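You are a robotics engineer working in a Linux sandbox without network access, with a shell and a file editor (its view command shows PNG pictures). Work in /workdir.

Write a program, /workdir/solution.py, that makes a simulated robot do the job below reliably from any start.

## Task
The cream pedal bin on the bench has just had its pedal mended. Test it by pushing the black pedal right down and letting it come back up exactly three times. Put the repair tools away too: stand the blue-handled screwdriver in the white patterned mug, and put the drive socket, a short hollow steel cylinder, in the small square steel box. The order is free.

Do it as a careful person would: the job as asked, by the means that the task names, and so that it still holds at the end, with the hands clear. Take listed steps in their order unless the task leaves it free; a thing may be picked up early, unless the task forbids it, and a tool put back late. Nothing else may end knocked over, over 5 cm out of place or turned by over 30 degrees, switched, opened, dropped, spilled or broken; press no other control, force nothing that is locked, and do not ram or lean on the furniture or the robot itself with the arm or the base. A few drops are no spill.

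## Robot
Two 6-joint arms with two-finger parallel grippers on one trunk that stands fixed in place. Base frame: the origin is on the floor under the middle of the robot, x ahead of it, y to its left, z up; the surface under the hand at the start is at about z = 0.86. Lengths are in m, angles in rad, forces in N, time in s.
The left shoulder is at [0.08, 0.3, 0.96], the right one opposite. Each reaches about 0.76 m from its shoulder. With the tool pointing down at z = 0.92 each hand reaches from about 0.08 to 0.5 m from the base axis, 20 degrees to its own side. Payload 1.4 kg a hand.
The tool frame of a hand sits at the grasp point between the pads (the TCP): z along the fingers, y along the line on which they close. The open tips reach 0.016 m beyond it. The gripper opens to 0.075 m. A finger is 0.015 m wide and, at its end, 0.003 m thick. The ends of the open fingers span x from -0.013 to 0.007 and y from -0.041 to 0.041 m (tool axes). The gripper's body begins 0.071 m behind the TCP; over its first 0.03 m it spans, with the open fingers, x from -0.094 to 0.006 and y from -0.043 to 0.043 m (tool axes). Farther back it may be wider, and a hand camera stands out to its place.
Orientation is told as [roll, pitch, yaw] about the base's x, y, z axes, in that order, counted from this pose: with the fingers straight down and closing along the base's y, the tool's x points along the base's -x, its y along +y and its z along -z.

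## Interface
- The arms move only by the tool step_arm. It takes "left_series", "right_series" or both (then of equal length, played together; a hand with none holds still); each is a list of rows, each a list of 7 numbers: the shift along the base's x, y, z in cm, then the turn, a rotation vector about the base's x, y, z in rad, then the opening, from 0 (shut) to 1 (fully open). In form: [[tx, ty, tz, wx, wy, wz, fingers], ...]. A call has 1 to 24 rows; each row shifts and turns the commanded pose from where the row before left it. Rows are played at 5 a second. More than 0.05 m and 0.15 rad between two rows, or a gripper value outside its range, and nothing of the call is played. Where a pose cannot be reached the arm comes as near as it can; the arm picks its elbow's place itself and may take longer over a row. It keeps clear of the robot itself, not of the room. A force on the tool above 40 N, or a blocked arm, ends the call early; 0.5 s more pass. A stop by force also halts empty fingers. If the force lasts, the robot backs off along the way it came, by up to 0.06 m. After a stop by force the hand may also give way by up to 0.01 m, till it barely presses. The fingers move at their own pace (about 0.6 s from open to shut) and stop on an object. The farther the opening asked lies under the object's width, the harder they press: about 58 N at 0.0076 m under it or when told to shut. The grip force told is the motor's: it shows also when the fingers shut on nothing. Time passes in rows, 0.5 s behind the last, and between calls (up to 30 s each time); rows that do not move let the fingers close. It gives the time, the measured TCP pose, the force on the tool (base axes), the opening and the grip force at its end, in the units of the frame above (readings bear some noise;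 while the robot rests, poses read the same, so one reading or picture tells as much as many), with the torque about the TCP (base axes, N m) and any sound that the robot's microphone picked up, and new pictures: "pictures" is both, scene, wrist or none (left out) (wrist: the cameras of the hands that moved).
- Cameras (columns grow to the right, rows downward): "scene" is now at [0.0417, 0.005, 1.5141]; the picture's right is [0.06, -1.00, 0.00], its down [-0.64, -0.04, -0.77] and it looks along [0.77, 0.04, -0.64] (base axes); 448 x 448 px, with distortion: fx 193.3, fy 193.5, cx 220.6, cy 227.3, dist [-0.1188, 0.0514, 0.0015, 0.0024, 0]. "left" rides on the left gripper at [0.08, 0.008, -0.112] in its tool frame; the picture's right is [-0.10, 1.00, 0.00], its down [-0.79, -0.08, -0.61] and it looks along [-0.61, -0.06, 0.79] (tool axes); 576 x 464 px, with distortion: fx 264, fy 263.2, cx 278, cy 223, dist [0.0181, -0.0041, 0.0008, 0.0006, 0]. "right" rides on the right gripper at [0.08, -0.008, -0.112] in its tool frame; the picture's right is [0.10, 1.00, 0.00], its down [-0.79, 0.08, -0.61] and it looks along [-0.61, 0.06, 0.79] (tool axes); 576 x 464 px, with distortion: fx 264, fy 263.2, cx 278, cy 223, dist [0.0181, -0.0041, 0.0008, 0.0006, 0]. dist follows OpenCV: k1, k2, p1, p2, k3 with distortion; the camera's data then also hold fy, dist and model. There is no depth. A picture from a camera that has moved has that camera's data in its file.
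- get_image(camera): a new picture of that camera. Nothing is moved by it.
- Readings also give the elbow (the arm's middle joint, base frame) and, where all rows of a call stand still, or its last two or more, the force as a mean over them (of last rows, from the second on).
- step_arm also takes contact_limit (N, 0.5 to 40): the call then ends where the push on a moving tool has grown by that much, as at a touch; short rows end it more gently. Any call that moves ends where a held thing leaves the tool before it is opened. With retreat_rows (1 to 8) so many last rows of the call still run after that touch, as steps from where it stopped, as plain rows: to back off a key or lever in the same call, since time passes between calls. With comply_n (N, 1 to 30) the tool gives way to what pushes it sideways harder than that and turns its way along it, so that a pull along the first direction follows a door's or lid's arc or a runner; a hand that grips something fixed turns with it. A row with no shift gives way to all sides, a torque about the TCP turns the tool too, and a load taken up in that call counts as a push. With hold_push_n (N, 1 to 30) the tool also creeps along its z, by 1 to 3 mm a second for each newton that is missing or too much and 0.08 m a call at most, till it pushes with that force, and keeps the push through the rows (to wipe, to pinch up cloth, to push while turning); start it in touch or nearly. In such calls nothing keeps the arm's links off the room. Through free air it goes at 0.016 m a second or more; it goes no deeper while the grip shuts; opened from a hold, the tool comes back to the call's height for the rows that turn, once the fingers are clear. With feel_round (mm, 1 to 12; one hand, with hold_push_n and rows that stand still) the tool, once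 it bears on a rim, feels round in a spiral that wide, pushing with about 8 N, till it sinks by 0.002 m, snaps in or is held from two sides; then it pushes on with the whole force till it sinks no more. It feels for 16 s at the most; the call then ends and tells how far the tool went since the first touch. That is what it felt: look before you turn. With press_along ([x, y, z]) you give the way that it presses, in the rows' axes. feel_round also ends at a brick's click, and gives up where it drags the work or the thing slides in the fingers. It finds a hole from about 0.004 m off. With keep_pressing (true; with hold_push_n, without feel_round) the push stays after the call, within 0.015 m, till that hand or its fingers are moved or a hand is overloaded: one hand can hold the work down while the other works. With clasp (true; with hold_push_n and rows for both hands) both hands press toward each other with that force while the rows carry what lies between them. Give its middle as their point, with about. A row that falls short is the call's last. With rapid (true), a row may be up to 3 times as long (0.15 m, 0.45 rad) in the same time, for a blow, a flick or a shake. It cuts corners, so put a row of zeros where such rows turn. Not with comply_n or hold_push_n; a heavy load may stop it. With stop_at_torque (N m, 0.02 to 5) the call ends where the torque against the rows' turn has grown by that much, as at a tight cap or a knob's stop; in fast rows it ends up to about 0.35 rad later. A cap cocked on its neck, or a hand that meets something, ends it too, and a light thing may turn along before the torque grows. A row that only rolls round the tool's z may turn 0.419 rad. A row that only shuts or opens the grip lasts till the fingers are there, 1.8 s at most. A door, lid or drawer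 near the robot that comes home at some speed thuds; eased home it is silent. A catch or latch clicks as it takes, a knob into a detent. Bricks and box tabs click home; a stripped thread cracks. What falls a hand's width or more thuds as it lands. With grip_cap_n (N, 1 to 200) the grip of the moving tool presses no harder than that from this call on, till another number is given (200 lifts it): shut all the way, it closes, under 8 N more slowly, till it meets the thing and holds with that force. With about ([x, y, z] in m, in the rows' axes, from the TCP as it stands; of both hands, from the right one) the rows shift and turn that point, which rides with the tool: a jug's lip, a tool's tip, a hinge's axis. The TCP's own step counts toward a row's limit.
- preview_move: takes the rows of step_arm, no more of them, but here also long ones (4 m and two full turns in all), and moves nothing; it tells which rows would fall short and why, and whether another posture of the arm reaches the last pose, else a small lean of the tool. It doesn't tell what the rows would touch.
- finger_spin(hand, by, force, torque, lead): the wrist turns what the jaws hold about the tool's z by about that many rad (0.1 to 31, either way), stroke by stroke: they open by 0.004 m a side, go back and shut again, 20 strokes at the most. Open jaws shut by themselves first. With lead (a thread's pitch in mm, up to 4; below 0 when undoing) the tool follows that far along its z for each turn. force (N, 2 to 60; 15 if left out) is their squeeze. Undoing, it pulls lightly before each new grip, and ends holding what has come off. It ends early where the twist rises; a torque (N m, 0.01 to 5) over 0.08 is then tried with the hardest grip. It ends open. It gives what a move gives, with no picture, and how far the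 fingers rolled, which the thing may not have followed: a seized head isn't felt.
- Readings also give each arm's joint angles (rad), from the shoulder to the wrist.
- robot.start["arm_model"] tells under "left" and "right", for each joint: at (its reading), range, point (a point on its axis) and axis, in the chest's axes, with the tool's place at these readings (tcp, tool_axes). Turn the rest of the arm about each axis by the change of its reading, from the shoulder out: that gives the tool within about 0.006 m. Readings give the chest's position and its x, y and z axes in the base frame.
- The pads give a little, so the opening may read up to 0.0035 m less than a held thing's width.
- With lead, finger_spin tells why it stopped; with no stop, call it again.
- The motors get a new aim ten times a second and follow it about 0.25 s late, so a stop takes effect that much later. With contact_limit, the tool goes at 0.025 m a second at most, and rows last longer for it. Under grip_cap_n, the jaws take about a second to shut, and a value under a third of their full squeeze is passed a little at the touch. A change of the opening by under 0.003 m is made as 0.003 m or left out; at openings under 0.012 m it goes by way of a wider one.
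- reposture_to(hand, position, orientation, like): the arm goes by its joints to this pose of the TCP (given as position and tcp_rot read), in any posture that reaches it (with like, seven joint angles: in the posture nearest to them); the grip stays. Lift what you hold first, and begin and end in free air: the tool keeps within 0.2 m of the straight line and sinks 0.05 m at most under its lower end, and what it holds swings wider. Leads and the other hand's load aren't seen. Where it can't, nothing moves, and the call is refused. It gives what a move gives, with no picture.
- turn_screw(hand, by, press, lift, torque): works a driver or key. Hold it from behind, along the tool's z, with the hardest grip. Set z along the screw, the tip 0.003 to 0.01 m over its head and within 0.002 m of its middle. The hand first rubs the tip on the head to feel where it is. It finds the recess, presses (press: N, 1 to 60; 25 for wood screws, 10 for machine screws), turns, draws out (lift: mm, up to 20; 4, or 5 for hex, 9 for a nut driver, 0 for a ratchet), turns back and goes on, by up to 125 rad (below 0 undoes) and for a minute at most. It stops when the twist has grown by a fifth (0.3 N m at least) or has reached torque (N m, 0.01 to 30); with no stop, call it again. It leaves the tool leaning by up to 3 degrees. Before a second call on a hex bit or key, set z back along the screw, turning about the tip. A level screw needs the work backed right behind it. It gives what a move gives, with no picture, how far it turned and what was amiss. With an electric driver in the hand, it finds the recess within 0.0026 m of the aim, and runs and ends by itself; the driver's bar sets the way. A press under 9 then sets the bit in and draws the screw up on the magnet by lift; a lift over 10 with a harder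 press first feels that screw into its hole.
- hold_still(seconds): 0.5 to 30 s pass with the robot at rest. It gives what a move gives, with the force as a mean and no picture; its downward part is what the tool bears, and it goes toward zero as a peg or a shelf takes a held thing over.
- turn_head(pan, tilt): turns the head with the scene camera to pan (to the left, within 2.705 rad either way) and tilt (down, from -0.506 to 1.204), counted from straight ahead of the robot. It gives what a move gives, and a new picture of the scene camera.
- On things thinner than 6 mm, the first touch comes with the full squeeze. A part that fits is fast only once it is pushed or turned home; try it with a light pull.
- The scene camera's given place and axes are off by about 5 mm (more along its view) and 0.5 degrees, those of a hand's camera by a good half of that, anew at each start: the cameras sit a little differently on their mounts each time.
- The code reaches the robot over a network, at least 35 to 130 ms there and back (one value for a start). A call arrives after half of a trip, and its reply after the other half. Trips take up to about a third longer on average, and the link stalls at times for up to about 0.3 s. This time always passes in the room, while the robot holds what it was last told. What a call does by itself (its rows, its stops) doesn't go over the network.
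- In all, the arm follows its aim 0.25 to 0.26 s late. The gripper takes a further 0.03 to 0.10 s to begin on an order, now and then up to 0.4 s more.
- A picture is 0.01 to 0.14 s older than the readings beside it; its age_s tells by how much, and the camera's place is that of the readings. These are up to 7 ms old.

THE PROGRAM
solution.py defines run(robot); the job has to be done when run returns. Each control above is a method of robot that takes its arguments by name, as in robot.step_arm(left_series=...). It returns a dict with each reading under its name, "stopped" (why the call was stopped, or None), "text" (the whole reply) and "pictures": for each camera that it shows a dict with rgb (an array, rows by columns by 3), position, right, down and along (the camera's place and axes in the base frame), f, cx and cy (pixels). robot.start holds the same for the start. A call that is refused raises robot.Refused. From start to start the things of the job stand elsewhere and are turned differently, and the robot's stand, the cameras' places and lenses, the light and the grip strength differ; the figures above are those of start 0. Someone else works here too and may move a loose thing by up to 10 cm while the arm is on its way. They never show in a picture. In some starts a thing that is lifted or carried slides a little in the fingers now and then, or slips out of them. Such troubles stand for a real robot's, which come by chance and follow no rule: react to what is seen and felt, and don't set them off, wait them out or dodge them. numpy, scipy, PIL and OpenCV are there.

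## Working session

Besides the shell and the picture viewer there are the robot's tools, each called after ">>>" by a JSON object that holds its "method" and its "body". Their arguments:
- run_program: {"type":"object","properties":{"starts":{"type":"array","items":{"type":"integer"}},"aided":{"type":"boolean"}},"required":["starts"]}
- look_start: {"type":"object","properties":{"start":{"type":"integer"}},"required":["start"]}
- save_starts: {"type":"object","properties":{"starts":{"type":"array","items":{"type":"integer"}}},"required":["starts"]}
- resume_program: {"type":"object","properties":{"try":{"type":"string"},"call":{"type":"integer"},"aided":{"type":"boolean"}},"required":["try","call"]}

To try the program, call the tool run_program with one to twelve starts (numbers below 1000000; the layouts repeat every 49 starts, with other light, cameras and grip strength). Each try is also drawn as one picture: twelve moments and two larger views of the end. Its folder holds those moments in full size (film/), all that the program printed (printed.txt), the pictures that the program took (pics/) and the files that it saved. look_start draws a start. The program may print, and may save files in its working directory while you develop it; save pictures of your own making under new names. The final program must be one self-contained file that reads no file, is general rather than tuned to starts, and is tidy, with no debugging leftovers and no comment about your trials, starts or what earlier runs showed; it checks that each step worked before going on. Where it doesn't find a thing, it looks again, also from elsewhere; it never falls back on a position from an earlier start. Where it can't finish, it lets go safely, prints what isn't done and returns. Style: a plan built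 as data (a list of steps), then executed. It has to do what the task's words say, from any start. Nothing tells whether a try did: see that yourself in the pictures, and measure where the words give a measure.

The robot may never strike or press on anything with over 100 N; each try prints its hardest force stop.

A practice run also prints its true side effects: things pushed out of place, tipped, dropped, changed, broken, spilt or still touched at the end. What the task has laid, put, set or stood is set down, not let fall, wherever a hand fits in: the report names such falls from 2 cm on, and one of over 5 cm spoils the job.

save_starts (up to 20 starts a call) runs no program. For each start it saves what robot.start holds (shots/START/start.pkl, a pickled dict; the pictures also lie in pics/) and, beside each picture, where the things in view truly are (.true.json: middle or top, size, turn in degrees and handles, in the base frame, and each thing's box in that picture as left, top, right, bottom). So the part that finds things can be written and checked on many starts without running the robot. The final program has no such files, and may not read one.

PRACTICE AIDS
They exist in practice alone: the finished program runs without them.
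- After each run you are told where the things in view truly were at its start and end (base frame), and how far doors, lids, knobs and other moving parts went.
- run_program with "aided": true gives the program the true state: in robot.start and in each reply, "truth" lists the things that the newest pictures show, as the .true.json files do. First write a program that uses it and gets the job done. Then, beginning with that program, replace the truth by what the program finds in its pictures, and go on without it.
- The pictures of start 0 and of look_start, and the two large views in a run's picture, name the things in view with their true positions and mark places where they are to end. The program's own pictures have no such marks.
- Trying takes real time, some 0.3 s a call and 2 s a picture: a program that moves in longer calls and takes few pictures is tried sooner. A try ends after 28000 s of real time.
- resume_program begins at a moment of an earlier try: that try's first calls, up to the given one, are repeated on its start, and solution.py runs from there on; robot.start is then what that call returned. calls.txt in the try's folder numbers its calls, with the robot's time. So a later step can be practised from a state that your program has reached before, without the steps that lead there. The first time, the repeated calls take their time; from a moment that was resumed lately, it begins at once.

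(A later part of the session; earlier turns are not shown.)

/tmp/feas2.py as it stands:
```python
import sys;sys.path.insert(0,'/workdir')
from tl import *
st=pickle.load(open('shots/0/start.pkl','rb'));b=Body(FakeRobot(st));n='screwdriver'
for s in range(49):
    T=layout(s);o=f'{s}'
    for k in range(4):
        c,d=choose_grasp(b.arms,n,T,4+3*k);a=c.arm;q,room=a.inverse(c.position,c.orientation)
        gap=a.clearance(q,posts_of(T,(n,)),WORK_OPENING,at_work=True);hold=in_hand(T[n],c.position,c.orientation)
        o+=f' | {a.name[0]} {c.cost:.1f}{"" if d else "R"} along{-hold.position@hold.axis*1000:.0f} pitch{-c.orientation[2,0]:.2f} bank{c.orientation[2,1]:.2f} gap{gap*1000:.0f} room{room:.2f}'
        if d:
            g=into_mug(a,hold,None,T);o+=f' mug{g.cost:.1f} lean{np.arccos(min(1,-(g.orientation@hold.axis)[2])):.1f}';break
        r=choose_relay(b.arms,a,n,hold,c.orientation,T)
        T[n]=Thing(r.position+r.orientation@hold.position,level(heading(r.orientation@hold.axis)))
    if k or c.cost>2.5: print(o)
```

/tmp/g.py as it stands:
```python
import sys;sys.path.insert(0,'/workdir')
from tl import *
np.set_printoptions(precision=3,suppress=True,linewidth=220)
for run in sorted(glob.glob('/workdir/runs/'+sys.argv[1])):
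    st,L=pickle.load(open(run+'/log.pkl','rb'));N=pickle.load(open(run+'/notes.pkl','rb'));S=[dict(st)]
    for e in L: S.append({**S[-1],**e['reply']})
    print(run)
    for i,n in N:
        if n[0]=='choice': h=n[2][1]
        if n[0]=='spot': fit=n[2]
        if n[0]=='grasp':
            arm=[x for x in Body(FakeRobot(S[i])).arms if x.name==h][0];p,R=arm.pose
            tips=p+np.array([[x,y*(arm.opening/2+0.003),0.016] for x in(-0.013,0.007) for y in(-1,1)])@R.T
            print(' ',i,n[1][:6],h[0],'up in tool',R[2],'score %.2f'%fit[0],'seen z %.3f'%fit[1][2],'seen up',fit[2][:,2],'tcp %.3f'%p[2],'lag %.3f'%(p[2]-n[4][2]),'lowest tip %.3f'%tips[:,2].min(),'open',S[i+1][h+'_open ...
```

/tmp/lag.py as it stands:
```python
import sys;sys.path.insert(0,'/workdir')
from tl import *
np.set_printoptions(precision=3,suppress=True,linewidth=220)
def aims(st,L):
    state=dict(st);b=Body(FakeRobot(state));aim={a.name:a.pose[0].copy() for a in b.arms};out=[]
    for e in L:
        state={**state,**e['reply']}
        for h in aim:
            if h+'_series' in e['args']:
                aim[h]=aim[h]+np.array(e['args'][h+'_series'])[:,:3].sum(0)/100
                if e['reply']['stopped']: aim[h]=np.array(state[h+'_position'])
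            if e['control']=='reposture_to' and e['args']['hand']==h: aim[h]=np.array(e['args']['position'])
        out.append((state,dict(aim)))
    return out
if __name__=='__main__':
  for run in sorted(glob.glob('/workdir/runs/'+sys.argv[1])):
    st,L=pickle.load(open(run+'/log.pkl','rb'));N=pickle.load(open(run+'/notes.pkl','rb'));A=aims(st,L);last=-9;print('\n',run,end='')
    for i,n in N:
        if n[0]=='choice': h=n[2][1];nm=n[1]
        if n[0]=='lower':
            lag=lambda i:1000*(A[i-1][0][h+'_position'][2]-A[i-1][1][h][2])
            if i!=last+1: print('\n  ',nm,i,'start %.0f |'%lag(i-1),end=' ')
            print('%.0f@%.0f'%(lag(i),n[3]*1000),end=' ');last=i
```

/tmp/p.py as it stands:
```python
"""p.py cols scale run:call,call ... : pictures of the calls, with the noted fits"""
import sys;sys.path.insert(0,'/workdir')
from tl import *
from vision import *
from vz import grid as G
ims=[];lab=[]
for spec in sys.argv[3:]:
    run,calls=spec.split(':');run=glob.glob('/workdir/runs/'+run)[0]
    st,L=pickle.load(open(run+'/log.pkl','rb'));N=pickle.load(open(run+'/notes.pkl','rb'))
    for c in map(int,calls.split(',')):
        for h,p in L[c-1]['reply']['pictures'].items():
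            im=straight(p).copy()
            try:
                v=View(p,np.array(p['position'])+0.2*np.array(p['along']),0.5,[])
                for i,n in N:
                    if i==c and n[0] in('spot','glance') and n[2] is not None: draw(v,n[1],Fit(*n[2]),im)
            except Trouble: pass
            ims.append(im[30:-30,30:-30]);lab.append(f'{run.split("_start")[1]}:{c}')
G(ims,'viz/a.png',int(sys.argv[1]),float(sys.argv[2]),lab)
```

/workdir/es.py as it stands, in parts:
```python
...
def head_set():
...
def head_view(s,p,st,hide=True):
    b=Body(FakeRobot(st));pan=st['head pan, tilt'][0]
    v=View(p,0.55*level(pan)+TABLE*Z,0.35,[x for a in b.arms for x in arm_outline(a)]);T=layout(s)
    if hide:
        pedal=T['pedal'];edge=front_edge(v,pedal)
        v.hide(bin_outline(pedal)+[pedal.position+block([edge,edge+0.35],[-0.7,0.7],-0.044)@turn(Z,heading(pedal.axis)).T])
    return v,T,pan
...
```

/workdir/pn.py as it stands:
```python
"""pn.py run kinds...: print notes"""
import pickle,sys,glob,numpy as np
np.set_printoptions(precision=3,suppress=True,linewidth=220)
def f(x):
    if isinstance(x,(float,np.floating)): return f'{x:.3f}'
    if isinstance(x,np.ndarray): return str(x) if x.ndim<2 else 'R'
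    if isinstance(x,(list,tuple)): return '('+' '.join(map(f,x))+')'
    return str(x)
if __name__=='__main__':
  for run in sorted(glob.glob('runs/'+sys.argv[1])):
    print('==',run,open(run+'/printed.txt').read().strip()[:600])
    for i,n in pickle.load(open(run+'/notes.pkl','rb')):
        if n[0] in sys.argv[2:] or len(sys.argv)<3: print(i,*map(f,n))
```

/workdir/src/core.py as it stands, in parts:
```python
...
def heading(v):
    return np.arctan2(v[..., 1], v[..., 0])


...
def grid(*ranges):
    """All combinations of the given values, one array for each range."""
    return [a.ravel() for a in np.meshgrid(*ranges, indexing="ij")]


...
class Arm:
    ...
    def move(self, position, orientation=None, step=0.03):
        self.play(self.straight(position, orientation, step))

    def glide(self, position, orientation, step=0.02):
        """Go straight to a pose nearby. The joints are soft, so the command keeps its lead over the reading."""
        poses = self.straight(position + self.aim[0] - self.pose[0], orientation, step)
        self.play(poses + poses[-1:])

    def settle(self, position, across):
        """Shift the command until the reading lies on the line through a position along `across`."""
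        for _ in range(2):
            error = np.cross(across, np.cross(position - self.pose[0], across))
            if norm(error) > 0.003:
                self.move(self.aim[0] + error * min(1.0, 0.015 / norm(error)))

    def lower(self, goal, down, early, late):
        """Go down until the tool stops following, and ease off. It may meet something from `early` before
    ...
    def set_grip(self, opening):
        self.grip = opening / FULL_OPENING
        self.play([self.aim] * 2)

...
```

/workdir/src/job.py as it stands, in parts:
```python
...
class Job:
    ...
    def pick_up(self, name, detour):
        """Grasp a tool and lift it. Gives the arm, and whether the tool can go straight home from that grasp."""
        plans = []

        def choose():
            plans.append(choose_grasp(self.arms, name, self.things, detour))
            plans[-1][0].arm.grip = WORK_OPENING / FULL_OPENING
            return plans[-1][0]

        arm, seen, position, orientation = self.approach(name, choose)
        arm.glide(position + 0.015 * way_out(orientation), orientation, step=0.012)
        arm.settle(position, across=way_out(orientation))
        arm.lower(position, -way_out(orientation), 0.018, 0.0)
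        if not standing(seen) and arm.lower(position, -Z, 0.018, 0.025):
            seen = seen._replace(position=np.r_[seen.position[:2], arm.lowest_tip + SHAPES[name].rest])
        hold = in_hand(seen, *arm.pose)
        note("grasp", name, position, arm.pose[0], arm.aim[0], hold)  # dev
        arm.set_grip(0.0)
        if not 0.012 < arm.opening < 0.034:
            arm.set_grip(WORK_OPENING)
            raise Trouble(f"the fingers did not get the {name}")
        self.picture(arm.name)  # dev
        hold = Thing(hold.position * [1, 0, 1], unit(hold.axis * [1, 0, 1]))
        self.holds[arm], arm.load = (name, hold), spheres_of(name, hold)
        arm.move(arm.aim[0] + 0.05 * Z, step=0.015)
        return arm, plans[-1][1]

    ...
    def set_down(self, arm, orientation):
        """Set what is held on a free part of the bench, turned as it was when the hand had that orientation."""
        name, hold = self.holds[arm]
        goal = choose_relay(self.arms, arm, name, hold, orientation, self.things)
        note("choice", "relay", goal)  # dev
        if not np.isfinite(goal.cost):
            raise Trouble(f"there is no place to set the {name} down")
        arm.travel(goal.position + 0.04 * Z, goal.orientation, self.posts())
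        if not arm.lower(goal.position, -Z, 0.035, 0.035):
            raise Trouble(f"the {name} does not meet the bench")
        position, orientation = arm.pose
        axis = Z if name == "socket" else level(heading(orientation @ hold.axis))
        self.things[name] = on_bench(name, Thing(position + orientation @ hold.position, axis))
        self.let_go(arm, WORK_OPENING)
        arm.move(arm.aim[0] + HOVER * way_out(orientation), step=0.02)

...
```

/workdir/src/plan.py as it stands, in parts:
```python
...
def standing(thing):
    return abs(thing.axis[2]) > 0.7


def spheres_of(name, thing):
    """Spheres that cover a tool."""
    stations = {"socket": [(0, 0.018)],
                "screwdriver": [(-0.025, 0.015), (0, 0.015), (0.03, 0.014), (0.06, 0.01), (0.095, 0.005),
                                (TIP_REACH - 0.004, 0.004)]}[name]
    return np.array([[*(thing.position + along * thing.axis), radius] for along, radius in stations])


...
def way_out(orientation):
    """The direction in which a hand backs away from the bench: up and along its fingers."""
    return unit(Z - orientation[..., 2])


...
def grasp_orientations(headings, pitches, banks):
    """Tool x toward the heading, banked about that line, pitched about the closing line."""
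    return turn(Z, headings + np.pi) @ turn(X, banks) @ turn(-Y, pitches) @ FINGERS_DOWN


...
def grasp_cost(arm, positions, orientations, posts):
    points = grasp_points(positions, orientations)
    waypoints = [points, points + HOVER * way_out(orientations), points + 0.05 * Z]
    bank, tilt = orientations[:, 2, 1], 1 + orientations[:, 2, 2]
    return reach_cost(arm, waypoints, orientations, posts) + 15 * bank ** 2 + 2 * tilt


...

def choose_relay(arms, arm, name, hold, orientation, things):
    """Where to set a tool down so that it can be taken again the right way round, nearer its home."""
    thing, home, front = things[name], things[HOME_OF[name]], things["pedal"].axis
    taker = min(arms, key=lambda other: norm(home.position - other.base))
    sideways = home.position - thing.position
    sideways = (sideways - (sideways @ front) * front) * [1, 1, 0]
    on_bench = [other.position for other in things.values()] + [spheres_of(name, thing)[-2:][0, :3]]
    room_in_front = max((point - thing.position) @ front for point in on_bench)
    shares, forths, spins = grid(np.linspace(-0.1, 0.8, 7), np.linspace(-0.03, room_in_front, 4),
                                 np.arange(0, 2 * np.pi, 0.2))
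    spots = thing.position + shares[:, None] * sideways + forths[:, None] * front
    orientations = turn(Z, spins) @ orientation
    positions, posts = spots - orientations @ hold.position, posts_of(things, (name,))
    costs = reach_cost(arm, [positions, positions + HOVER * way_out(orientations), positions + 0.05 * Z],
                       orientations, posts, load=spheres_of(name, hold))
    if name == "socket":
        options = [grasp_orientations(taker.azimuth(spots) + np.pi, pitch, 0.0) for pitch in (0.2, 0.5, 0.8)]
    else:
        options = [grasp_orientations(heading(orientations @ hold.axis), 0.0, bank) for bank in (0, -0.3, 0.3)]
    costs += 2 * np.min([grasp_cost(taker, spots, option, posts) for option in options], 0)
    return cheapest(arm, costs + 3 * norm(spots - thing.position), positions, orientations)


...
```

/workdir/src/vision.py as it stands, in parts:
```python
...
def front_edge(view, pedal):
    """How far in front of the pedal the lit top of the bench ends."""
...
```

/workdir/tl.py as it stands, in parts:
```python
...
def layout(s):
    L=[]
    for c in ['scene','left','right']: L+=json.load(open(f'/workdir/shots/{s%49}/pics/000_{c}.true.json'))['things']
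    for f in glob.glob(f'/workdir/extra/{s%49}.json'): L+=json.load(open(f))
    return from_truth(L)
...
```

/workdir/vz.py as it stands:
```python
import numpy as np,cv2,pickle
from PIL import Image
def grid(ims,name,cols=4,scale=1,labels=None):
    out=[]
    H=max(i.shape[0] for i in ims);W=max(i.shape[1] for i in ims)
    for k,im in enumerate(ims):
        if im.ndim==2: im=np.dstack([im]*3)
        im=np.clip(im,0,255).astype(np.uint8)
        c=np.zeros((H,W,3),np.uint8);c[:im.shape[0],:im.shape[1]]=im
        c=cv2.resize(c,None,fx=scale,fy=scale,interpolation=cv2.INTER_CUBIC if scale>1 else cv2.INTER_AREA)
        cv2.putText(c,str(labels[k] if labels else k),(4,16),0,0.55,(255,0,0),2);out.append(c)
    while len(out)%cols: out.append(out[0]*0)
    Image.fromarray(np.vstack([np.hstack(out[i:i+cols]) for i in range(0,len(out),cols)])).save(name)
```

>>> {"method": "run_program", "body": {"starts": [0,6,19,26,27,13,7,8]}}

```text
start 0: the program ran to its end; ended at 107 s after 74 calls; force stops 0; side effects: none; picture: runs/026_start0/film.png
truly, at the start (base frame, m): pedal middle [0.618, 0.05, 0.899], turned to -0.0 degrees (shut 0.0, open 6.0); 70 mm blue screwdriver middle [0.529, 0.141, 0.873], turned 16.0 degrees; site mug top [0.757, 0.302, 0.866], turned 80.0 degrees; 19 mm drive socket middle [0.387, -0.068, 0.875], turned 139.0 degrees; steel back box top [0.458, -0.152, 0.863], turned 125.0 degrees; steel back box middle [0.458, -0.152, 0.872], turned 125.0 degrees; voltage pen middle [0.679, -0.288, 0.87], turned 85.0 degrees; patterned mug middle [0.76, 0.32, 0.913], turned 80.0 degrees
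truly, at the end (base frame, m): pedal middle [0.618, 0.05, 0.899], turned to -0.0 degrees (shut 0.0, open 6.0); 70 mm blue screwdriver middle [0.744, 0.304, 0.942], turned -6.0 degrees; site mug top [0.757, 0.302, 0.866], turned 80.0 degrees; 19 mm drive socket middle [0.387, -0.068, 0.875], turned 139.0 degrees; steel back box top [0.458, -0.152, 0.863], turned 125.0 degrees; stud finder middle [0.41, 0.67, 0.874], turned -80.0 degrees
truly, parts that move: pedal turns from 0 (shut) to 6 (open) degrees: -0 at the start, -0 to -0 on the way, -0 at the end; pedal bin lid turns from 0 (shut) to 94 (open) degrees: -0 at the start, -0 to -0 on the way, -0 at the end; wall screw slides from 0 (shut) to 20 (open) mm: 0 at the start, 0 to 0 on the way, 0 at the end
All done.

start 6: the program ran to its end; ended at 132 s after 85 calls; force stops 0; side effects: none; picture: runs/026_start6/film.png
truly, at the start (base frame, m): pedal middle [0.6, -0.098, 0.899], turned to -0.0 degrees (shut 0.0, open 6.0); 70 mm blue screwdriver middle [0.502, 0.055, 0.873], turned -171.0 degrees; 19 mm drive socket middle [0.462, -0.345, 0.875], turned 160.0 degrees; steel back box middle [0.55, -0.3, 0.872], turned -166.0 degrees; patterned mug middle [0.626, 0.171, 0.913], turned 51.0 degrees; stud finder middle [0.51, 0.57, 0.874], turned -80.0 degrees; voltage pen middle [0.661, -0.436, 0.87], turned 85.0 degrees; voltage pen switch middle [0.656, -0.489, 0.884], turned to -0.0 degrees (shut 0.0, open 40.0); pedal bin middle [0.75, -0.098, 1.032], turned -90.0 degrees
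truly, at the end (base frame, m): pedal middle [0.6, -0.098, 0.899], turned to -0.0 degrees (shut 0.0, open 6.0); 70 mm blue screwdriver middle [0.603, 0.163, 0.943], turned -39.0 degrees; 19 mm drive socket middle [0.462, -0.345, 0.875], turned 160.0 degrees; steel back box top [0.55, -0.3, 0.863], turned -166.0 degrees; stud finder switch middle [0.508, 0.57, 0.893], turned to -0.0 degrees (shut 0.0, open 40.0); stud finder middle [0.51, 0.57, 0.874], turned -80.0 degrees
truly, parts that move: pedal turns from 0 (shut) to 6 (open) degrees: -0 at the start, -0 to -0 on the way, -0 at the end; voltage pen switch turns from 0 (shut) to 40 (open) degrees: -0 at the start, -0 to -0 on the way, -0 at the end; stud finder switch turns from 0 (shut) to 40 (open) degrees: -0 at the start, -0 to -0 on the way, -0 at the end; pedal bin lid turns from 0 (shut) to 94 (open) degrees: -0 at the start, -0 to -0 on the way, -0 at the end; wall screw slides from 0 (shut) to 20 (open) mm: 0 at the start, 0 to 0 on the way, 0 at the end
All done.

start 19: the program ran to its end; ended at 134 s after 83 calls; force stops 0; side effects: none; picture: runs/026_start19/film.png
truly, at the start (base frame, m): pedal middle [0.75, -0.037, 0.899], turned to -0.0 degrees (shut 0.0, open 6.0); 70 mm blue screwdriver middle [0.578, 0.166, 0.873], turned 114.0 degrees; site mug top [0.647, 0.327, 0.866], turned 102.0 degrees; 19 mm drive socket middle [0.68, -0.014, 0.875], turned 146.0 degrees; steel back box top [0.582, -0.279, 0.863], turned 85.0 degrees; steel back box middle [0.582, -0.279, 0.872], turned 85.0 degrees; patterned mug middle [0.643, 0.345, 0.913], turned 102.0 degrees; stud finder middle [0.66, 0.62, 0.874], turned -80.0 degrees; voltage pen middle [0.811, -0.375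, 0.87], turned 85.0 degrees; voltage pen switch middle [0.806, -0.428, 0.884], turned to -0.0 degrees (shut 0.0, open 40.0)
truly, at the end (base frame, m): pedal middle [0.75, -0.037, 0.899], turned to -0.0 degrees (shut 0.0, open 6.0); 70 mm blue screwdriver middle [0.553, 0.242, 0.873], turned 98.0 degrees; site mug top [0.647, 0.327, 0.866], turned 102.0 degrees; 19 mm drive socket middle [0.68, -0.014, 0.875], turned 146.0 degrees; steel back box top [0.582, -0.279, 0.863], turned 85.0 degrees
truly, parts that move: pedal turns from 0 (shut) to 6 (open) degrees: -0 at the start, -0 to -0 on the way, -0 at the end; voltage pen switch turns from 0 (shut) to 40 (open) degrees: -0 at the start, -0 to -0 on the way, -0 at the end
stand the screwdriver in the mug: the fingers did not get the screwdriver
stand the screwdriver in the mug: the fingers did not get the screwdriver
stand the screwdriver in the mug: the fingers did not get the screwdriver
Not done: stand the screwdriver in the mug

start 26: the program ran to its end; ended at 61 s after 41 calls; force stops 0; side effects: none; picture: runs/026_start26/film.png
truly, at the start (base frame, m): pedal middle [0.449, 0.47, 0.899], turned to -0.0 degrees (shut 0.0, open 6.0); 70 mm blue screwdriver middle [0.233, 0.498, 0.873], turned -150.0 degrees; site mug top [0.295, 0.769, 0.866], turned -51.0 degrees; 19 mm drive socket middle [0.484, 0.337, 0.875], turned 130.0 degrees; steel back box top [0.525, 0.15, 0.863], turned 51.0 degrees; patterned mug middle [0.307, 0.754, 0.913], turned -51.0 degrees; stud finder switch middle [-0.008, 0.798, 0.893], turned to -0.0 degrees (shut 0.0, open 40.0); stud finder middle [-0.007, 0.799, 0.874], turned -35.0 degrees; pedal bin middle [0.555, 0.576, 1.032], turned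 -45.0 degrees
truly, at the end (base frame, m): pedal middle [0.449, 0.47, 0.899], turned to -0.0 degrees (shut 0.0, open 6.0); 70 mm blue screwdriver middle [0.296, 0.777, 0.951], turned 4.0 degrees; site mug top [0.295, 0.769, 0.866], turned -51.0 degrees; 19 mm drive socket middle [0.484, 0.337, 0.875], turned 130.0 degrees; steel back box top [0.525, 0.15, 0.863], turned 51.0 degrees
truly, parts that move: pedal turns from 0 (shut) to 6 (open) degrees: -0 at the start, -0 to -0 on the way, -0 at the end; stud finder switch turns from 0 (shut) to 40 (open) degrees: -0 at the start, -0 to -0 on the way, -0 at the end; pedal bin lid turns from 0 (shut) to 94 (open) degrees: -0 at the start, -0 to -0 on the way, -0 at the end; wall screw slides from 0 (shut) to 20 (open) mm: 0 at the start, 0 to 0 on the way, 0 at the end
All done.

start 27: the program ran to its end; ended at 108 s after 76 calls; force stops 0; side effects: none; picture: runs/026_start27/film.png
truly, at the start (base frame, m): pedal middle [0.465, -0.536, 0.899], turned to -0.0 degrees (shut 0.0, open 6.0); 70 mm blue screwdriver middle [0.561, -0.176, 0.873], turned 21.0 degrees; 19 mm drive socket middle [0.406, -0.431, 0.875], turned -83.0 degrees; steel back box top [0.319, -0.657, 0.863], turned -131.0 degrees; steel back box middle [0.319, -0.657, 0.872], turned -131.0 degrees; voltage pen middle [0.27, -0.818, 0.87], turned 40.0 degrees; pedal bin middle [0.571, -0.642, 1.032], turned -135.0 degrees
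truly, at the end (base frame, m): pedal middle [0.465, -0.536, 0.899], turned to -0.0 degrees (shut 0.0, open 6.0); 70 mm blue screwdriver middle [0.699, -0.402, 0.943], turned -31.0 degrees; 19 mm drive socket middle [0.406, -0.431, 0.875], turned -83.0 degrees; steel back box top [0.319, -0.657, 0.863], turned -131.0 degrees
truly, parts that move: pedal turns from 0 (shut) to 6 (open) degrees: -0 at the start, -0 to -0 on the way, -0 at the end; stud finder switch turns from 0 (shut) to 40 (open) degrees: -0 at the start, -0 to -0 on the way, -0 at the end; pedal bin lid turns from 0 (shut) to 94 (open) degrees: -0 at the start, -0 to -0 on the way, -0 at the end; wall screw slides from 0 (shut) to 20 (open) mm: 0 at the start, 0 to 0 on the way, 0 at the end
All done.

start 13: the program ran to its end; ended at 95 s after 72 calls; force stops 0; side effects: none; picture: runs/026_start13/film.png
truly, at the start (base frame, m): pedal middle [0.6, 0.07, 0.899], turned to -0.0 degrees (shut 0.0, open 6.0); 70 mm blue screwdriver middle [0.465, 0.305, 0.873], turned 101.0 degrees; site mug top [0.566, 0.276, 0.866], turned 77.0 degrees; 19 mm drive socket middle [0.53, -0.054, 0.875], turned 100.0 degrees; steel back box top [0.491, -0.139, 0.863], turned 152.0 degrees; patterned mug middle [0.57, 0.294, 0.913], turned 77.0 degrees; steel back box middle [0.491, -0.139, 0.872], turned 152.0 degrees; voltage pen middle [0.661, -0.268, 0.87], turned 85.0 degrees; stud finder middle [0.51, 0.57, 0.874], turned -80.0 degrees; pedal bin middle [0.75, 0.07, 1.032], turned -90.0 degrees
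truly, at the end (base frame, m): pedal middle [0.6, 0.07, 0.899], turned to -0.0 degrees (shut 0.0, open 6.0); 70 mm blue screwdriver middle [0.577, 0.268, 0.943], turned 120.0 degrees; 19 mm drive socket middle [0.53, -0.054, 0.875], turned 100.0 degrees; steel back box top [0.491, -0.139, 0.863], turned 152.0 degrees; stud finder middle [0.51, 0.57, 0.874], turned -80.0 degrees; extractor nozzle middle [0.451, 0.877, 0.889], turned 1.0 degrees
truly, parts that move: pedal turns from 0 (shut) to 6 (open) degrees: -0 at the start, -0 to -0 on the way, -0 at the end; pedal bin lid turns from 0 (shut) to 94 (open) degrees: -0 at the start, -0 to -0 on the way, -0 at the end
All done.

start 7: the program ran to its end; ended at 111 s after 76 calls; force stops 0; side effects: none; picture: runs/026_start7/film.png
truly, at the start (base frame, m): pedal middle [0.669, -0.05, 0.899], turned to -0.0 degrees (shut 0.0, open 6.0); 70 mm blue screwdriver middle [0.585, 0.156, 0.873], turned -116.0 degrees; 19 mm drive socket middle [0.455, -0.108, 0.875], turned 178.0 degrees; steel back box middle [0.625, -0.397, 0.872], turned 132.0 degrees; stud finder middle [0.51, 0.57, 0.874], turned -80.0 degrees; patterned mug middle [0.721, 0.172, 0.913], turned -20.0 degrees; voltage pen middle [0.73, -0.388, 0.87], turned 85.0 degrees
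truly, at the end (base frame, m): pedal middle [0.669, -0.05, 0.899], turned to -0.0 degrees (shut 0.0, open 6.0); 70 mm blue screwdriver middle [0.692, 0.184, 0.943], turned -35.0 degrees; 19 mm drive socket middle [0.455, -0.108, 0.875], turned 178.0 degrees; steel back box top [0.625, -0.397, 0.863], turned 132.0 degrees; stud finder middle [0.51, 0.57, 0.874], turned -80.0 degrees; extractor nozzle middle [0.451, 0.877, 0.889], turned 1.0 degrees
truly, parts that move: pedal turns from 0 (shut) to 6 (open) degrees: -0 at the start, -0 to -0 on the way, -0 at the end; pedal bin lid turns from 0 (shut) to 94 (open) degrees: -0 at the start, -0 to -0 on the way, -0 at the end; wall screw slides from 0 (shut) to 20 (open) mm: 0 at the start, 0 to 0 on the way, 0 at the end
All done.

start 8: the program ran to its end; ended at 106 s after 75 calls; force stops 0; side effects: none; picture: runs/026_start8/film.png
truly, at the start (base frame, m): pedal middle [0.65, -0.162, 0.899], turned to -0.0 degrees (shut 0.0, open 6.0); 70 mm blue screwdriver middle [0.555, -0.067, 0.873], turned 11.0 degrees; site mug top [0.742, 0.166, 0.866], turned -85.0 degrees; 19 mm drive socket middle [0.619, -0.362, 0.875], turned 10.0 degrees; steel back box top [0.489, -0.457, 0.863], turned 179.0 degrees; steel back box middle [0.489, -0.457, 0.872], turned 179.0 degrees; stud finder switch middle [0.558, 0.52, 0.893], turned to -0.0 degrees (shut 0.0, open 40.0); stud finder middle [0.56, 0.52, 0.874], turned -80.0 degrees; patterned mug middle [0.744, 0.147, 0.913], turned -85.0 degrees; voltage pen middle [0.711, -0.5, 0.87], turned 85.0 degrees; voltage pen switch middle [0.706, -0.553, 0.884], turned to -0.0 degrees (shut 0.0, open 40.0); pedal bin middle [0.8, -0.162, 1.032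], turned -90.0 degrees
truly, at the end (base frame, m): pedal middle [0.65, -0.162, 0.899], turned to -0.0 degrees (shut 0.0, open 6.0); 70 mm blue screwdriver middle [0.743, 0.17, 0.951], turned 26.0 degrees; site mug top [0.742, 0.166, 0.866], turned -85.0 degrees; 19 mm drive socket middle [0.619, -0.362, 0.875], turned 10.0 degrees; steel back box top [0.489, -0.457, 0.863], turned 179.0 degrees; steel back box middle [0.489, -0.457, 0.872], turned 179.0 degrees; stud finder middle [0.56, 0.52, 0.874], turned -80.0 degrees
truly, parts that move: pedal turns from 0 (shut) to 6 (open) degrees: -0 at the start, -0 to -0 on the way, -0 at the end; stud finder switch turns from 0 (shut) to 40 (open) degrees: -0 at the start, -0 to -0 on the way, -0 at the end; voltage pen switch turns from 0 (shut) to 40 (open) degrees: -0 at the start, -0 to -0 on the way, -0 at the end; pedal bin lid turns from 0 (shut) to 94 (open) degrees: -0 at the start, -0 to -0 on the way, -0 at the end; wall screw slides from 0 (shut) to 20 (open) mm: 0 at the start, 0 to 0 on the way, 0 at the end
All done.
```

```bash
cd /workdir && python pn.py '026_start19' choice spot grasp lower| cut -c1-200; python /tmp/g.py '026*'; python pn.py '026*' bare blue | tr '\n' ' '; python /tmp/lag.py '026*'
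```

```text
== runs/026_start19 stand the screwdriver in the mug: the fingers did not get the screwdriver
stand the screwdriver in the mug: the fingers did not get the screwdriver
stand the screwdriver in the mug: the fingers did not get the screwdriver
Not done: stand the screwdriver in the mug
5 choice screwdriver (4.789 left [0.589 0.126 0.881] R)
7 spot screwdriver (0.420 [0.597 0.118 0.867] R)
9 spot screwdriver (0.385 [0.598 0.114 0.862] R)
11 lower 0.006 0.001 0.012
12 lower 0.006 0.003 0.009
13 lower 0.006 0.006 0.008
14 lower 0.006 0.006 0.008
16 lower 0.006 0.006 0.007
17 lower 0.006 0.006 0.007
18 grasp screwdriver [0.597 0.116 0.87 ] [0.596 0.12  0.878] [0.596 0.117 0.862] ([-0.001 -0.001  0.009] [ 0.818  0.003 -0.575])
21 choice relay (4.282 left [0.559 0.195 0.879] R)
23 lower 0.009 0.001 0.022
24 lower 0.006 -0.000 0.016
25 lower 0.006 0.001 0.011
26 lower 0.006 0.001 0.007
27 lower 0.006 -0.000 0.000
28 lower 0.006 0.005 -0.000
29 lower 0.006 0.005 -0.001
33 choice screwdriver (3.842 left [0.555 0.196 0.879] R)
35 spot screwdriver (0.605 [0.558 0.193 0.864] R)
37 spot screwdriver (0.555 [0.559 0.191 0.864] R)
39 lower 0.006 0.002 0.011
40 lower 0.006 -0.001 0.004
41 lower 0.006 0.001 -0.001
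42 lower 0.006 0.006 -0.001
43 lower 0.006 0.005 -0.002
44 grasp screwdriver [0.559 0.191 0.87 ] [0.559 0.19  0.869] [0.558 0.189 0.857] ([ 0.002 -0.002  0.009] [ 0.99   0.004 -0.144])
49 choice screwdriver (3.738 left [0.553 0.196 0.879] R)
51 spot screwdriver (0.603 [0.558 0.192 0.864] R)
53 spot screwdriver (0.544 [0.56  0.19  0.862] R)
55 lower 0.006 0.001 0.012
56 lower 0.006 -0.000 0.005
57 lower 0.006 0.002 0.001
58 lower 0.006 0.006 0.001
59 lower 0.006 0.006 0.001
61 lower 0.006 0.006 0.001
62 lower 0.006 0.006 0.001
63 grasp screwdriver [0.56  0.19  0.868] [0.561 0.191 0.869] [0.561 0.188 0.851] ([ 0.001 -0.003  0.009] [ 0.99   0.    -0.139])
68 choice screwdriver (3.749 left [0.553 0.196 0.879] R)
70 spot screwdriver (0.600 [0.557 0.193 0.865] R)
72 spot screwdriver (0.567 [0.559 0.191 0.864] R)
74 lower 0.006 0.001 0.011
75 lower 0.006 0.000 0.005
76 lower 0.006 0.000 -0.001
77 lower 0.006 0.006 -0.001
78 lower 0.006 0.006 -0.001
79 grasp screwdriver [0.559 0.191 0.87 ] [0.56  0.191 0.869] [0.558 0.188 0.857] ([ 0.002 -0.003  0.009] [ 0.99   0.002 -0.144])
/workdir/runs/026_start0
  19 screwd l up in tool [-0.306 -0.017 -0.952] score 0.77 seen z 0.884 seen up [0.03  0.01  0.999] tcp 0.879 lag 0.009 lowest tip 0.862 open 0.0282
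  47 screwd l up in tool [ 0.165 -0.012 -0.986] score 0.59 seen z 0.879 seen up [ 0.023 -0.032  0.999] tcp 0.880 lag 0.010 lowest tip 0.861 open 0.0285
/workdir/runs/026_start13
  16 screwd l up in tool [ 0.3   -0.111 -0.947] score 0.75 seen z 0.873 seen up [0.006 0.013 1.   ] tcp 0.878 lag 0.011 lowest tip 0.856 open 0.0281
  46 screwd l up in tool [ 0.134  0.205 -0.97 ] score 0.66 seen z 0.874 seen up [-0.031  0.04   0.999] tcp 0.882 lag 0.012 lowest tip 0.859 open 0.0275
/workdir/runs/026_start19
  18 screwd l up in tool [-0.572  0.107 -0.813] score 0.39 seen z 0.862 seen up [-0.002 -0.052  0.999] tcp 0.878 lag 0.017 lowest tip 0.858 open 0.0278
  44 screwd l up in tool [-0.142  0.218 -0.966] score 0.55 seen z 0.864 seen up [-0.002  0.036  0.999] tcp 0.869 lag 0.012 lowest tip 0.846 open 0.0416
  63 screwd l up in tool [-0.136  0.216 -0.967] score 0.54 seen z 0.862 seen up [0.006 0.052 0.999] tcp 0.869 lag 0.017 lowest tip 0.846 open 0.0446
  79 screwd l up in tool [-0.141  0.219 -0.966] score 0.57 seen z 0.864 seen up [-0.     0.026  1.   ] tcp 0.869 lag 0.011 lowest tip 0.846 open 0.0426
/workdir/runs/026_start26
  16 screwd l up in tool [-0.012  0.005 -1.   ] score 0.56 seen z 0.875 seen up [-0.022 -0.023  0.999] tcp 0.877 lag 0.009 lowest tip 0.861 open 0.0283
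/workdir/runs/026_start27
  18 screwd r up in tool [-0.316  0.    -0.949] score 0.75 seen z 0.877 seen up [ 0.044 -0.001  0.999] tcp 0.878 lag 0.012 lowest tip 0.861 open 0.0281
  47 screwd r up in tool [ 0.163 -0.106 -0.981] score 0.65 seen z 0.868 seen up [ 0.012 -0.056  0.998] tcp 0.878 lag 0.013 lowest tip 0.857 open 0.0281
/workdir/runs/026_start6
  29 screwd r up in tool [-0.687  0.101 -0.72 ] score 0.44 seen z 0.868 seen up [ 0.001 -0.032  0.999] tcp 0.878 lag 0.010 lowest tip 0.859 open 0.0282
  59 screwd l up in tool [ 0.16  -0.117 -0.98 ] score 0.67 seen z 0.872 seen up [-0.011 -0.044  0.999] tcp 0.878 lag 0.015 lowest tip 0.857 open 0.0279
/workdir/runs/026_start7
  19 screwd l up in tool [ 0.301  0.309 -0.902] score 0.69 seen z 0.872 seen up [-0.002  0.016  1.   ] tcp 0.886 lag 0.015 lowest tip 0.859 open 0.0243
  47 screwd l up in tool [ 0.309 -0.011 -0.951] score 0.68 seen z 0.871 seen up [ 0.01  -0.038  0.999] tcp 0.874 lag 0.011 lowest tip 0.854 open 0.0281
/workdir/runs/026_start8
  17 screwd r up in tool [-0.449  0.004 -0.893] score 0.74 seen z 0.873 seen up [0.065 0.004 0.998] tcp 0.875 lag 0.014 lowest tip 0.857 open 0.0281
  48 screwd l up in tool [ 0.005  0.314 -0.95 ] score 0.50 seen z 0.876 seen up [0.057 0.031 0.998] tcp 0.886 lag 0.015 lowest tip 0.862 open 0.0244
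== runs/026_start0 All done. 70 bare 0.000 73 blue 0.186 == runs/026_start13 All done. 68 bare 0.000 71 blue 0.243 == runs/026_start19 stand the screwdriver in the mug: the fingers did not get the screwdriver stand the screwdriver in the mug: the fingers did not get the screwdriver stand the screwdriver in the mug: the fingers did not get the screwdriver Not done: stand the screwdriver in the mug == runs/026_start26 All done. 37 bare 0.000 40 blue 0.135 == runs/026_start27 All done. 71 bare 0.000 74 blue 0.269 == runs/026_start6 All done. 81 bare 0.000 84 blue 0.320 == runs/026_start7 All done. 72 bare 0.000 75 blue 0.316 == runs/026_start8 All done. 71 bare 0.000 74 blue 0.273 
 /workdir/runs/026_start0
   screwdriver 11 start -5 | -3@12 -1@8 2@5 4@1 6@-4 6@-9 11@-10 16@-11 
   relay 24 start -3 | 1@26 2@21 2@14 2@8 3@4 9@3 13@1 
   screwdriver 41 start 4 | 4@11 4@4 5@-1 6@-5 12@-6 17@-6 
   mug 60 start -9 | -9@99 -3@75 -3@45 -2@16 -4@8 -3@2 -3@-4 2@-5 7@-6 
 /workdir/runs/026_start13
   screwdriver 11 start 5 | 6@9 5@3 8@-1 13@-1 19@-2 
   relay 21 start -7 | -1@27 0@23 2@18 2@13 2@7 1@-0 6@-1 11@-3 
   screwdriver 39 start 2 | 4@9 5@3 9@1 15@1 
   screwdriver 44 start 8 | 14@1 20@1 
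   mug 58 start -7 | -3@96 -4@66 -3@37 -4@12 -4@6 -4@1 -3@-5 2@-6 8@-6 
 /workdir/runs/026_start19
   screwdriver 11 start 9 | 10@12 12@9 18@8 23@8 
   screwdriver 16 start 13 | 19@7 24@7 
   relay 23 start -10 | -9@22 -9@16 -8@11 -7@7 -7@0 -2@-0 4@-1 
   screwdriver 39 start 6 | 8@11 7@4 8@-1 14@-1 19@-2 
   screwdriver 55 start 8 | 9@12 8@5 10@1 16@1 22@1 
   screwdriver 61 start 14 | 19@1 25@1 
   screwdriver 74 start 7 | 7@11 8@5 8@-1 14@-1 19@-1 
 /workdir/runs/026_start26
   screwdriver 11 start 5 | 6@10 5@3 5@-2 10@-3 16@-4 
   mug 28 start -5 | -5@92 -4@63 -4@33 -3@14 -4@7 -4@2 2@2 8@1 
 /workdir/runs/026_start27
   screwdriver 12 start 7 | 7@11 7@5 7@-1 8@-6 14@-6 20@-6 
   relay 23 start 1 | 2@22 3@17 3@11 4@6 4@1 10@0 16@-0 
   screwdriver 40 start 7 | 6@10 6@4 12@4 17@4 
   screwdriver 45 start 9 | 15@4 21@4 
   mug 60 start -11 | -13@90 -17@56 -3@40 -2@35 -3@12 -3@6 -4@-0 -2@-5 4@-5 10@-5 
 /workdir/runs/026_start6
   screwdriver 22 start 9 | 2@5 5@2 11@1 16@0 
   screwdriver 27 start 7 | 13@0 18@-0 
   relay 34 start -11 | -11@21 -9@16 -7@12 -8@6 -5@3 0@2 5@1 
   screwdriver 51 start 6 | 6@11 6@5 8@1 14@1 19@-0 
   screwdriver 57 start 12 | 17@0 23@0 
   mug 71 start -16 | -16@90 -6@69 -4@41 -3@15 -2@9 -4@2 -2@-3 3@-3 9@-3 
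 /workdir/runs/026_start7
   screwdriver 12 start 5 | 10@15 9@8 13@6 19@6 
   screwdriver 17 start 12 | 18@7 23@6 
   relay 24 start -7 | -4@24 -1@21 0@17 2@13 3@8 8@7 14@6 
   screwdriver 41 start 5 | 6@12 6@6 7@0 8@-4 14@-4 19@-5 
   mug 61 start -5 | -19@77 -20@46 -18@18 -15@14 -12@11 -11@7 -9@2 -5@0 -2@-2 4@-3 
 /workdir/runs/026_start8
   screwdriver 11 start 8 | 8@9 9@4 8@-2 10@-6 16@-6 22@-6 
   relay 22 start -1 | 4@25 4@20 4@14 5@9 4@1 8@-1 13@-1 
   screwdriver 40 start 3 | 8@15 8@9 8@3 14@3 20@2 
   screwdriver 46 start 12 | 17@3 23@3 
   mug 61 start -5 | -4@91 -2@63 -3@32 -3@13 -3@6 -3@1 -3@-5 3@-5 8@-6 
```

```bash
cd /workdir && python /tmp/p.py 3 0.8 026_start19:9,35,37 && export OMP_NUM_THREADS=1 OPENBLAS_NUM_THREADS=1 && cat > /tmp/ed.py <<'E'
import sys;sys.path.insert(0,'/workdir')
from es import *
for it in head_set():
    v,T,pan=head_view(*it[1:],hide=False);p=T['pedal'];e=front_edge(v,p)
    f={n:(t.position-p.position)@p.axis for n,t in T.items() if n!='pedal'}
    print(it[0],'%.3f'%((p.position+e*p.axis)@-p.axis),'%.0f'%(1000*(e-max(f.values()))),end=' | ')
E
python /tmp/ed.py
```

```text
0 0.263 124 | 1 0.285 153 | 2 0.425 48 | 3 0.375 106 | 4 0.370 59 | 5 0.282 121 | 6 0.385 77 | 7 0.359 96 | 8 0.430 59 | 9 0.385 37 | 10 0.385 142 | 11 0.375 35 | 12 0.355 131 | 13 0.370 104 | 14 0.375 56 | 15 0.415 97 | 16 0.472 52 | 17 0.254 312 | 18 0.325 126 | 19 0.520 62 | 20 0.370 86 | 21 0.244 177 | 22 0.320 58 | 23 0.365 47 | 24 0.256 158 | 25 0.383 45 | 26 0.430 47 | 27 0.428 74 | 28 0.340 177 | 29 0.332 72 | 30 0.249 175 | 31 0.370 51 | 32 0.380 32 | 33 0.419 91 | 34 0.387 38 | 35 0.347 100 | 36 0.366 107 | 37 0.373 105 | 38 0.337 39 | 39 0.468 42 | 40 0.369 92 | 41 0.374 120 | 42 0.332 137 | 43 0.369 129 | 44 0.430 51 | 45 0.255 200 | 46 0.320 120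 | 47 0.355 142 | 48 0.284 135 | 49 0.248 139 | 50 0.280 158 | 51 0.435 38 | 52 0.385 96 | 53 0.370 59 | 54 0.282 121 | 55 0.375 87 | 56 0.379 76 | 57 0.425 64 | 58 0.385 37 | 59 0.370 157 | 60 0.380 30 | 61 0.340 146 | 62 0.375 99 | 63 0.385 46 | 64 0.415 97 | 65 0.472 52 | 66 0.254 312 | 67 0.325 126 | 68 0.515 67 | 69 0.350 106 | 70 0.249 172 | 71 0.320 58 | 72 0.375 37 | 73 0.256 158 | 74 0.378 50 | 75 0.425 52 | 76 0.433 69 | 77 0.340 177 | 78 0.332 72 | 79 0.239 185 | 80 0.375 46 | 81 0.380 32 | 82 0.434 76 | 83 0.377 48 | 84 0.367 80 | 85 0.381 92 | 86 0.383 95 | 87 0.337 39 | 88 0.473 37 | 89 0.374 87 | 90 0.374 120 | 91 0.322 147 | 92 0.359 139 | 93 0.425 56 | 94 0.245 210 | 95 0.325 115 | 96 0.375 122 | 97 0.274 145 | 102 0.375 54 | 119 0.254 167 | r32 0.380 32 | r19 0.515 67 | r30 0.239 185 | r46 0.320 120 | r41 0.369 125 | r22 0.325 53 | r25 0.383 45 | r29 0.332 72 | r43 0.369 129 | r44 0.425 56 | r26 0.430 47 | r0 0.253 134 | r27 0.428 74 | r6 0.385 77 | r13 0.370 104 | r7 0.379 76 | r8 0.430 59 | 
```

View /workdir/viz/a.png

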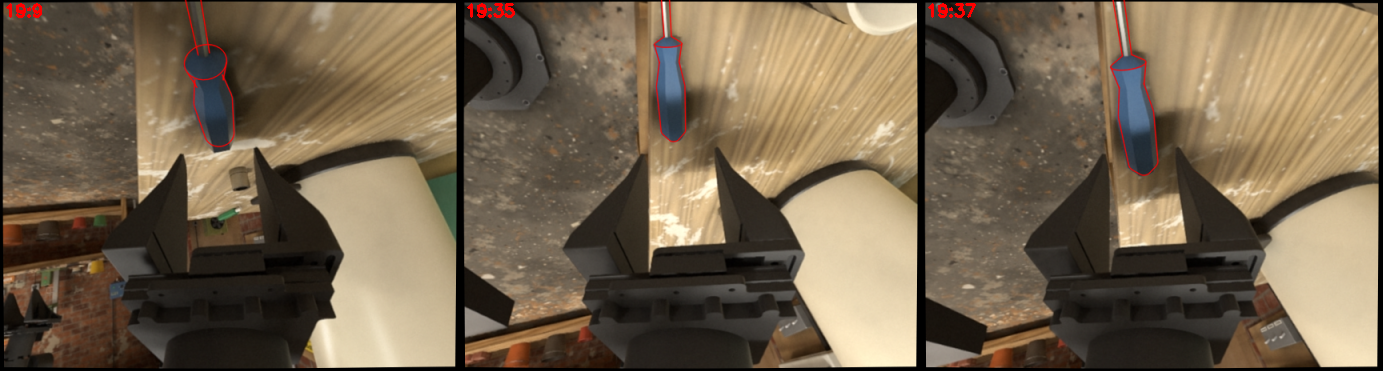

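```bash
cd /workdir && python - <<'E'
p='src/plan.py';s=open(p).read()
s=s.replace('''def choose_relay(arms, arm, name, hold, orientation, things):
    """Where to set a tool down so that it can be taken again the right way round, nearer its home."""''','''def choose_relay(arms, arm, name, hold, orientation, things, edge):
    """Where to set a tool down so that it can be taken again the right way round, nearer its home.
    The bench ends `edge` in front of the pedal."""''')
s=s.replace('''    on_bench = [other.position for other in things.values()] + [spheres_of(name, thing)[-2:][0, :3]]
    room_in_front = max((point - thing.position) @ front for point in on_bench)
    shares, forths, spins = grid(np.linspace(-0.1, 0.8, 7), np.linspace(-0.03, room_in_front, 4),
                                 np.arange(0, 2 * np.pi, 0.2))''','''    room = edge - 0.075 - (thing.position - things["pedal"].position) @ front
    shares, forths, spins = grid(np.linspace(-0.3, 0.8, 8), np.linspace(min(room, 0) - 0.04, min(room, 0.15), 5),
                                 np.arange(0, 2 * np.pi, 0.2))''')
s=s.replace('''        options = [grasp_orientations(heading(orientations @ hold.axis), 0.0, bank) for bank in (0, -0.3, 0.3)]
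    costs += 2 * np.min([grasp_cost(taker, spots, option, posts) for option in options], 0)''','''        options = [grasp_orientations(heading(orientations @ hold.axis), pitch, bank)
                   for pitch, bank in product((-0.15, 0.15), (0, -0.2, 0.2, -0.4, 0.4))]
    costs += 2 * np.min([grasp_cost(taker, spots, option, posts) for option in options], 0)''')
open(p,'w').write(s)
p='src/job.py';s=open(p).read()
s=s.replace("choose_relay(self.arms, arm, name, hold, orientation, self.things)","choose_relay(self.arms, arm, name, hold, orientation, self.things, self.edge)")
s=s.replace('''        arm.glide(position + 0.015 * way_out(orientation), orientation, step=0.012)
        arm.settle(position, across=way_out(orientation))
        arm.lower(position, -way_out(orientation), 0.018, 0.0)
        if not standing(seen) and arm.lower(position, -Z, 0.018, 0.025):
''','''        arm.glide(position + 0.014 * Z, orientation, step=0.012)
        arm.settle(position, across=Z)
        if arm.lower(position, -Z, 0.018, 0.0 if standing(seen) else 0.018):
''')
s=s.replace('''        arm.set_grip(0.0)
        if not 0.012''','''        arm.set_grip(0.0)
        if arm.opening >= 0.034:  # a finger has caught on the edge of the bench
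            arm.move(arm.aim[0] + 0.025 * Z, step=0.005)
        if not 0.012''')
open(p,'w').write(s)
E
python - <<'E'
s=open('/tmp/feas2.py').read()
s=s.replace("c.orientation,T)\n        T[n]","c.orientation,T,edge)\n        T[n]").replace("T=layout(s);o","v,T,_=es.head_view(*S[s][1:],hide=False);edge=es.front_edge(v,T['pedal']);o").replace("from tl import *","from tl import *\nimport es;S=es.head_set()")
open('/tmp/feas2.py','w').write(s)
E
export OMP_NUM_THREADS=1 OPENBLAS_NUM_THREADS=1; time python /tmp/feas2.py
```

```text
0 | l 4.2R along-0 pitch0.30 bank0.00 gap58 room0.61 | l 0.7 along-0 pitch-0.15 bank0.00 gap72 room0.25 mug0.5 lean0.0
4 | l 4.2R along-0 pitch0.15 bank0.10 gap83 room0.61 | l 1.2 along-0 pitch-0.30 bank0.00 gap59 room0.33 mug0.8 lean0.1
5 | l 4.1R along-0 pitch0.15 bank0.00 gap57 room0.66 | l 0.7 along-0 pitch-0.15 bank0.00 gap65 room0.49 mug0.4 lean0.0
6 | r 5.5R along16 pitch0.68 bank0.00 gap25 room0.47 | l 3.6 along0 pitch0.15 bank-0.20 gap31 room0.64 mug1.3 lean0.1
7 | l 7.0R along0 pitch-0.14 bank0.30 gap12 room0.33 | l 0.7 along-0 pitch-0.15 bank0.00 gap72 room0.27 mug0.4 lean0.0
8 | r 4.3R along-1 pitch0.43 bank0.00 gap66 room0.76 | l 2.8 along-13 pitch-0.43 bank0.10 gap43 room0.31 mug1.2 lean0.2
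10 | l 3.4 along-0 pitch-0.15 bank0.20 gap28 room0.52 mug0.4 lean0.0
11 | l 4.1R along-0 pitch0.15 bank0.00 gap85 room0.64 | l 0.7 along-0 pitch-0.15 bank0.00 gap72 room0.24 mug0.4 lean0.0
12 | l 3.1 along0 pitch0.30 bank0.00 gap33 room0.55 mug2.9 lean0.2
13 | l 7.0R along43 pitch-0.29 bank-0.10 gap15 room0.53 | l 2.6 along-0 pitch-0.00 bank0.10 gap14 room0.58 mug0.7 lean0.0
14 | l 3.0 along-0 pitch-0.15 bank0.20 gap66 room0.54 mug0.4 lean0.0
15 | l 4.4R along-0 pitch0.29 bank-0.10 gap40 room0.57 | l 1.3 along-0 pitch-0.15 bank0.10 gap53 room0.22 mug0.4 lean0.0
16 | l 5.1R along4 pitch0.68 bank0.10 gap29 room0.95 | l 3.7 along0 pitch0.15 bank0.20 gap40 room0.55 mug1.3 lean0.1
17 | l 4.3R along1 pitch0.43 bank0.00 gap56 room0.73 | l 1.2 along-12 pitch0.15 bank0.00 gap85 room0.56 mug0.8 lean0.0
18 | l 4.3R along1 pitch0.43 bank0.00 gap46 room0.50 | l 1.3 along0 pitch0.15 bank0.00 gap77 room0.57 mug1.3 lean0.1
19 | l 4.9R along4 pitch0.68 bank0.00 gap30 room0.47 | l 7.9 along1 pitch0.28 bank0.30 gap32 room0.50 mug2.8 lean0.2
27 | r 4.1R along-0 pitch0.30 bank0.00 gap83 room0.66 | r 0.9 along-0 pitch-0.30 bank0.00 gap59 room0.23 mug0.5 lean0.0
28 | l 4.3 along0 pitch0.30 bank0.00 gap16 room0.54 mug3.0 lean0.2
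31 | l 4.1R along-0 pitch0.15 bank0.00 gap36 room0.66 | l 0.8 along-0 pitch-0.15 bank0.00 gap30 room0.28 mug0.5 lean0.0
32 | l 6.0R along12 pitch-0.29 bank0.10 gap16 room0.57 | l 9.8R along43 pitch-0.00 bank0.10 gap14 room0.59 | l 9.8 along-12 pitch-0.00 bank-0.30 gap3 room0.32 mug0.3 lean0.0
35 | l 3.1 along-1 pitch-0.43 bank0.10 gap43 room0.38 mug1.7 lean0.2
37 | l 3.0 along-0 pitch-0.00 bank-0.20 gap78 room0.61 mug0.6 lean0.0
41 | l 4.6R along2 pitch0.56 bank0.00 gap49 room0.55 | l 1.3 along0 pitch0.15 bank0.00 gap85 room0.55 mug1.3 lean0.1
48 | l 4.0R along-0 pitch0.15 bank0.00 gap85 room0.66 | l 0.8 along0 pitch-0.00 bank0.00 gap83 room0.41 mug0.6 lean0.0
real	0m21.494s
user	0m21.255s
sys	0m0.389s
```

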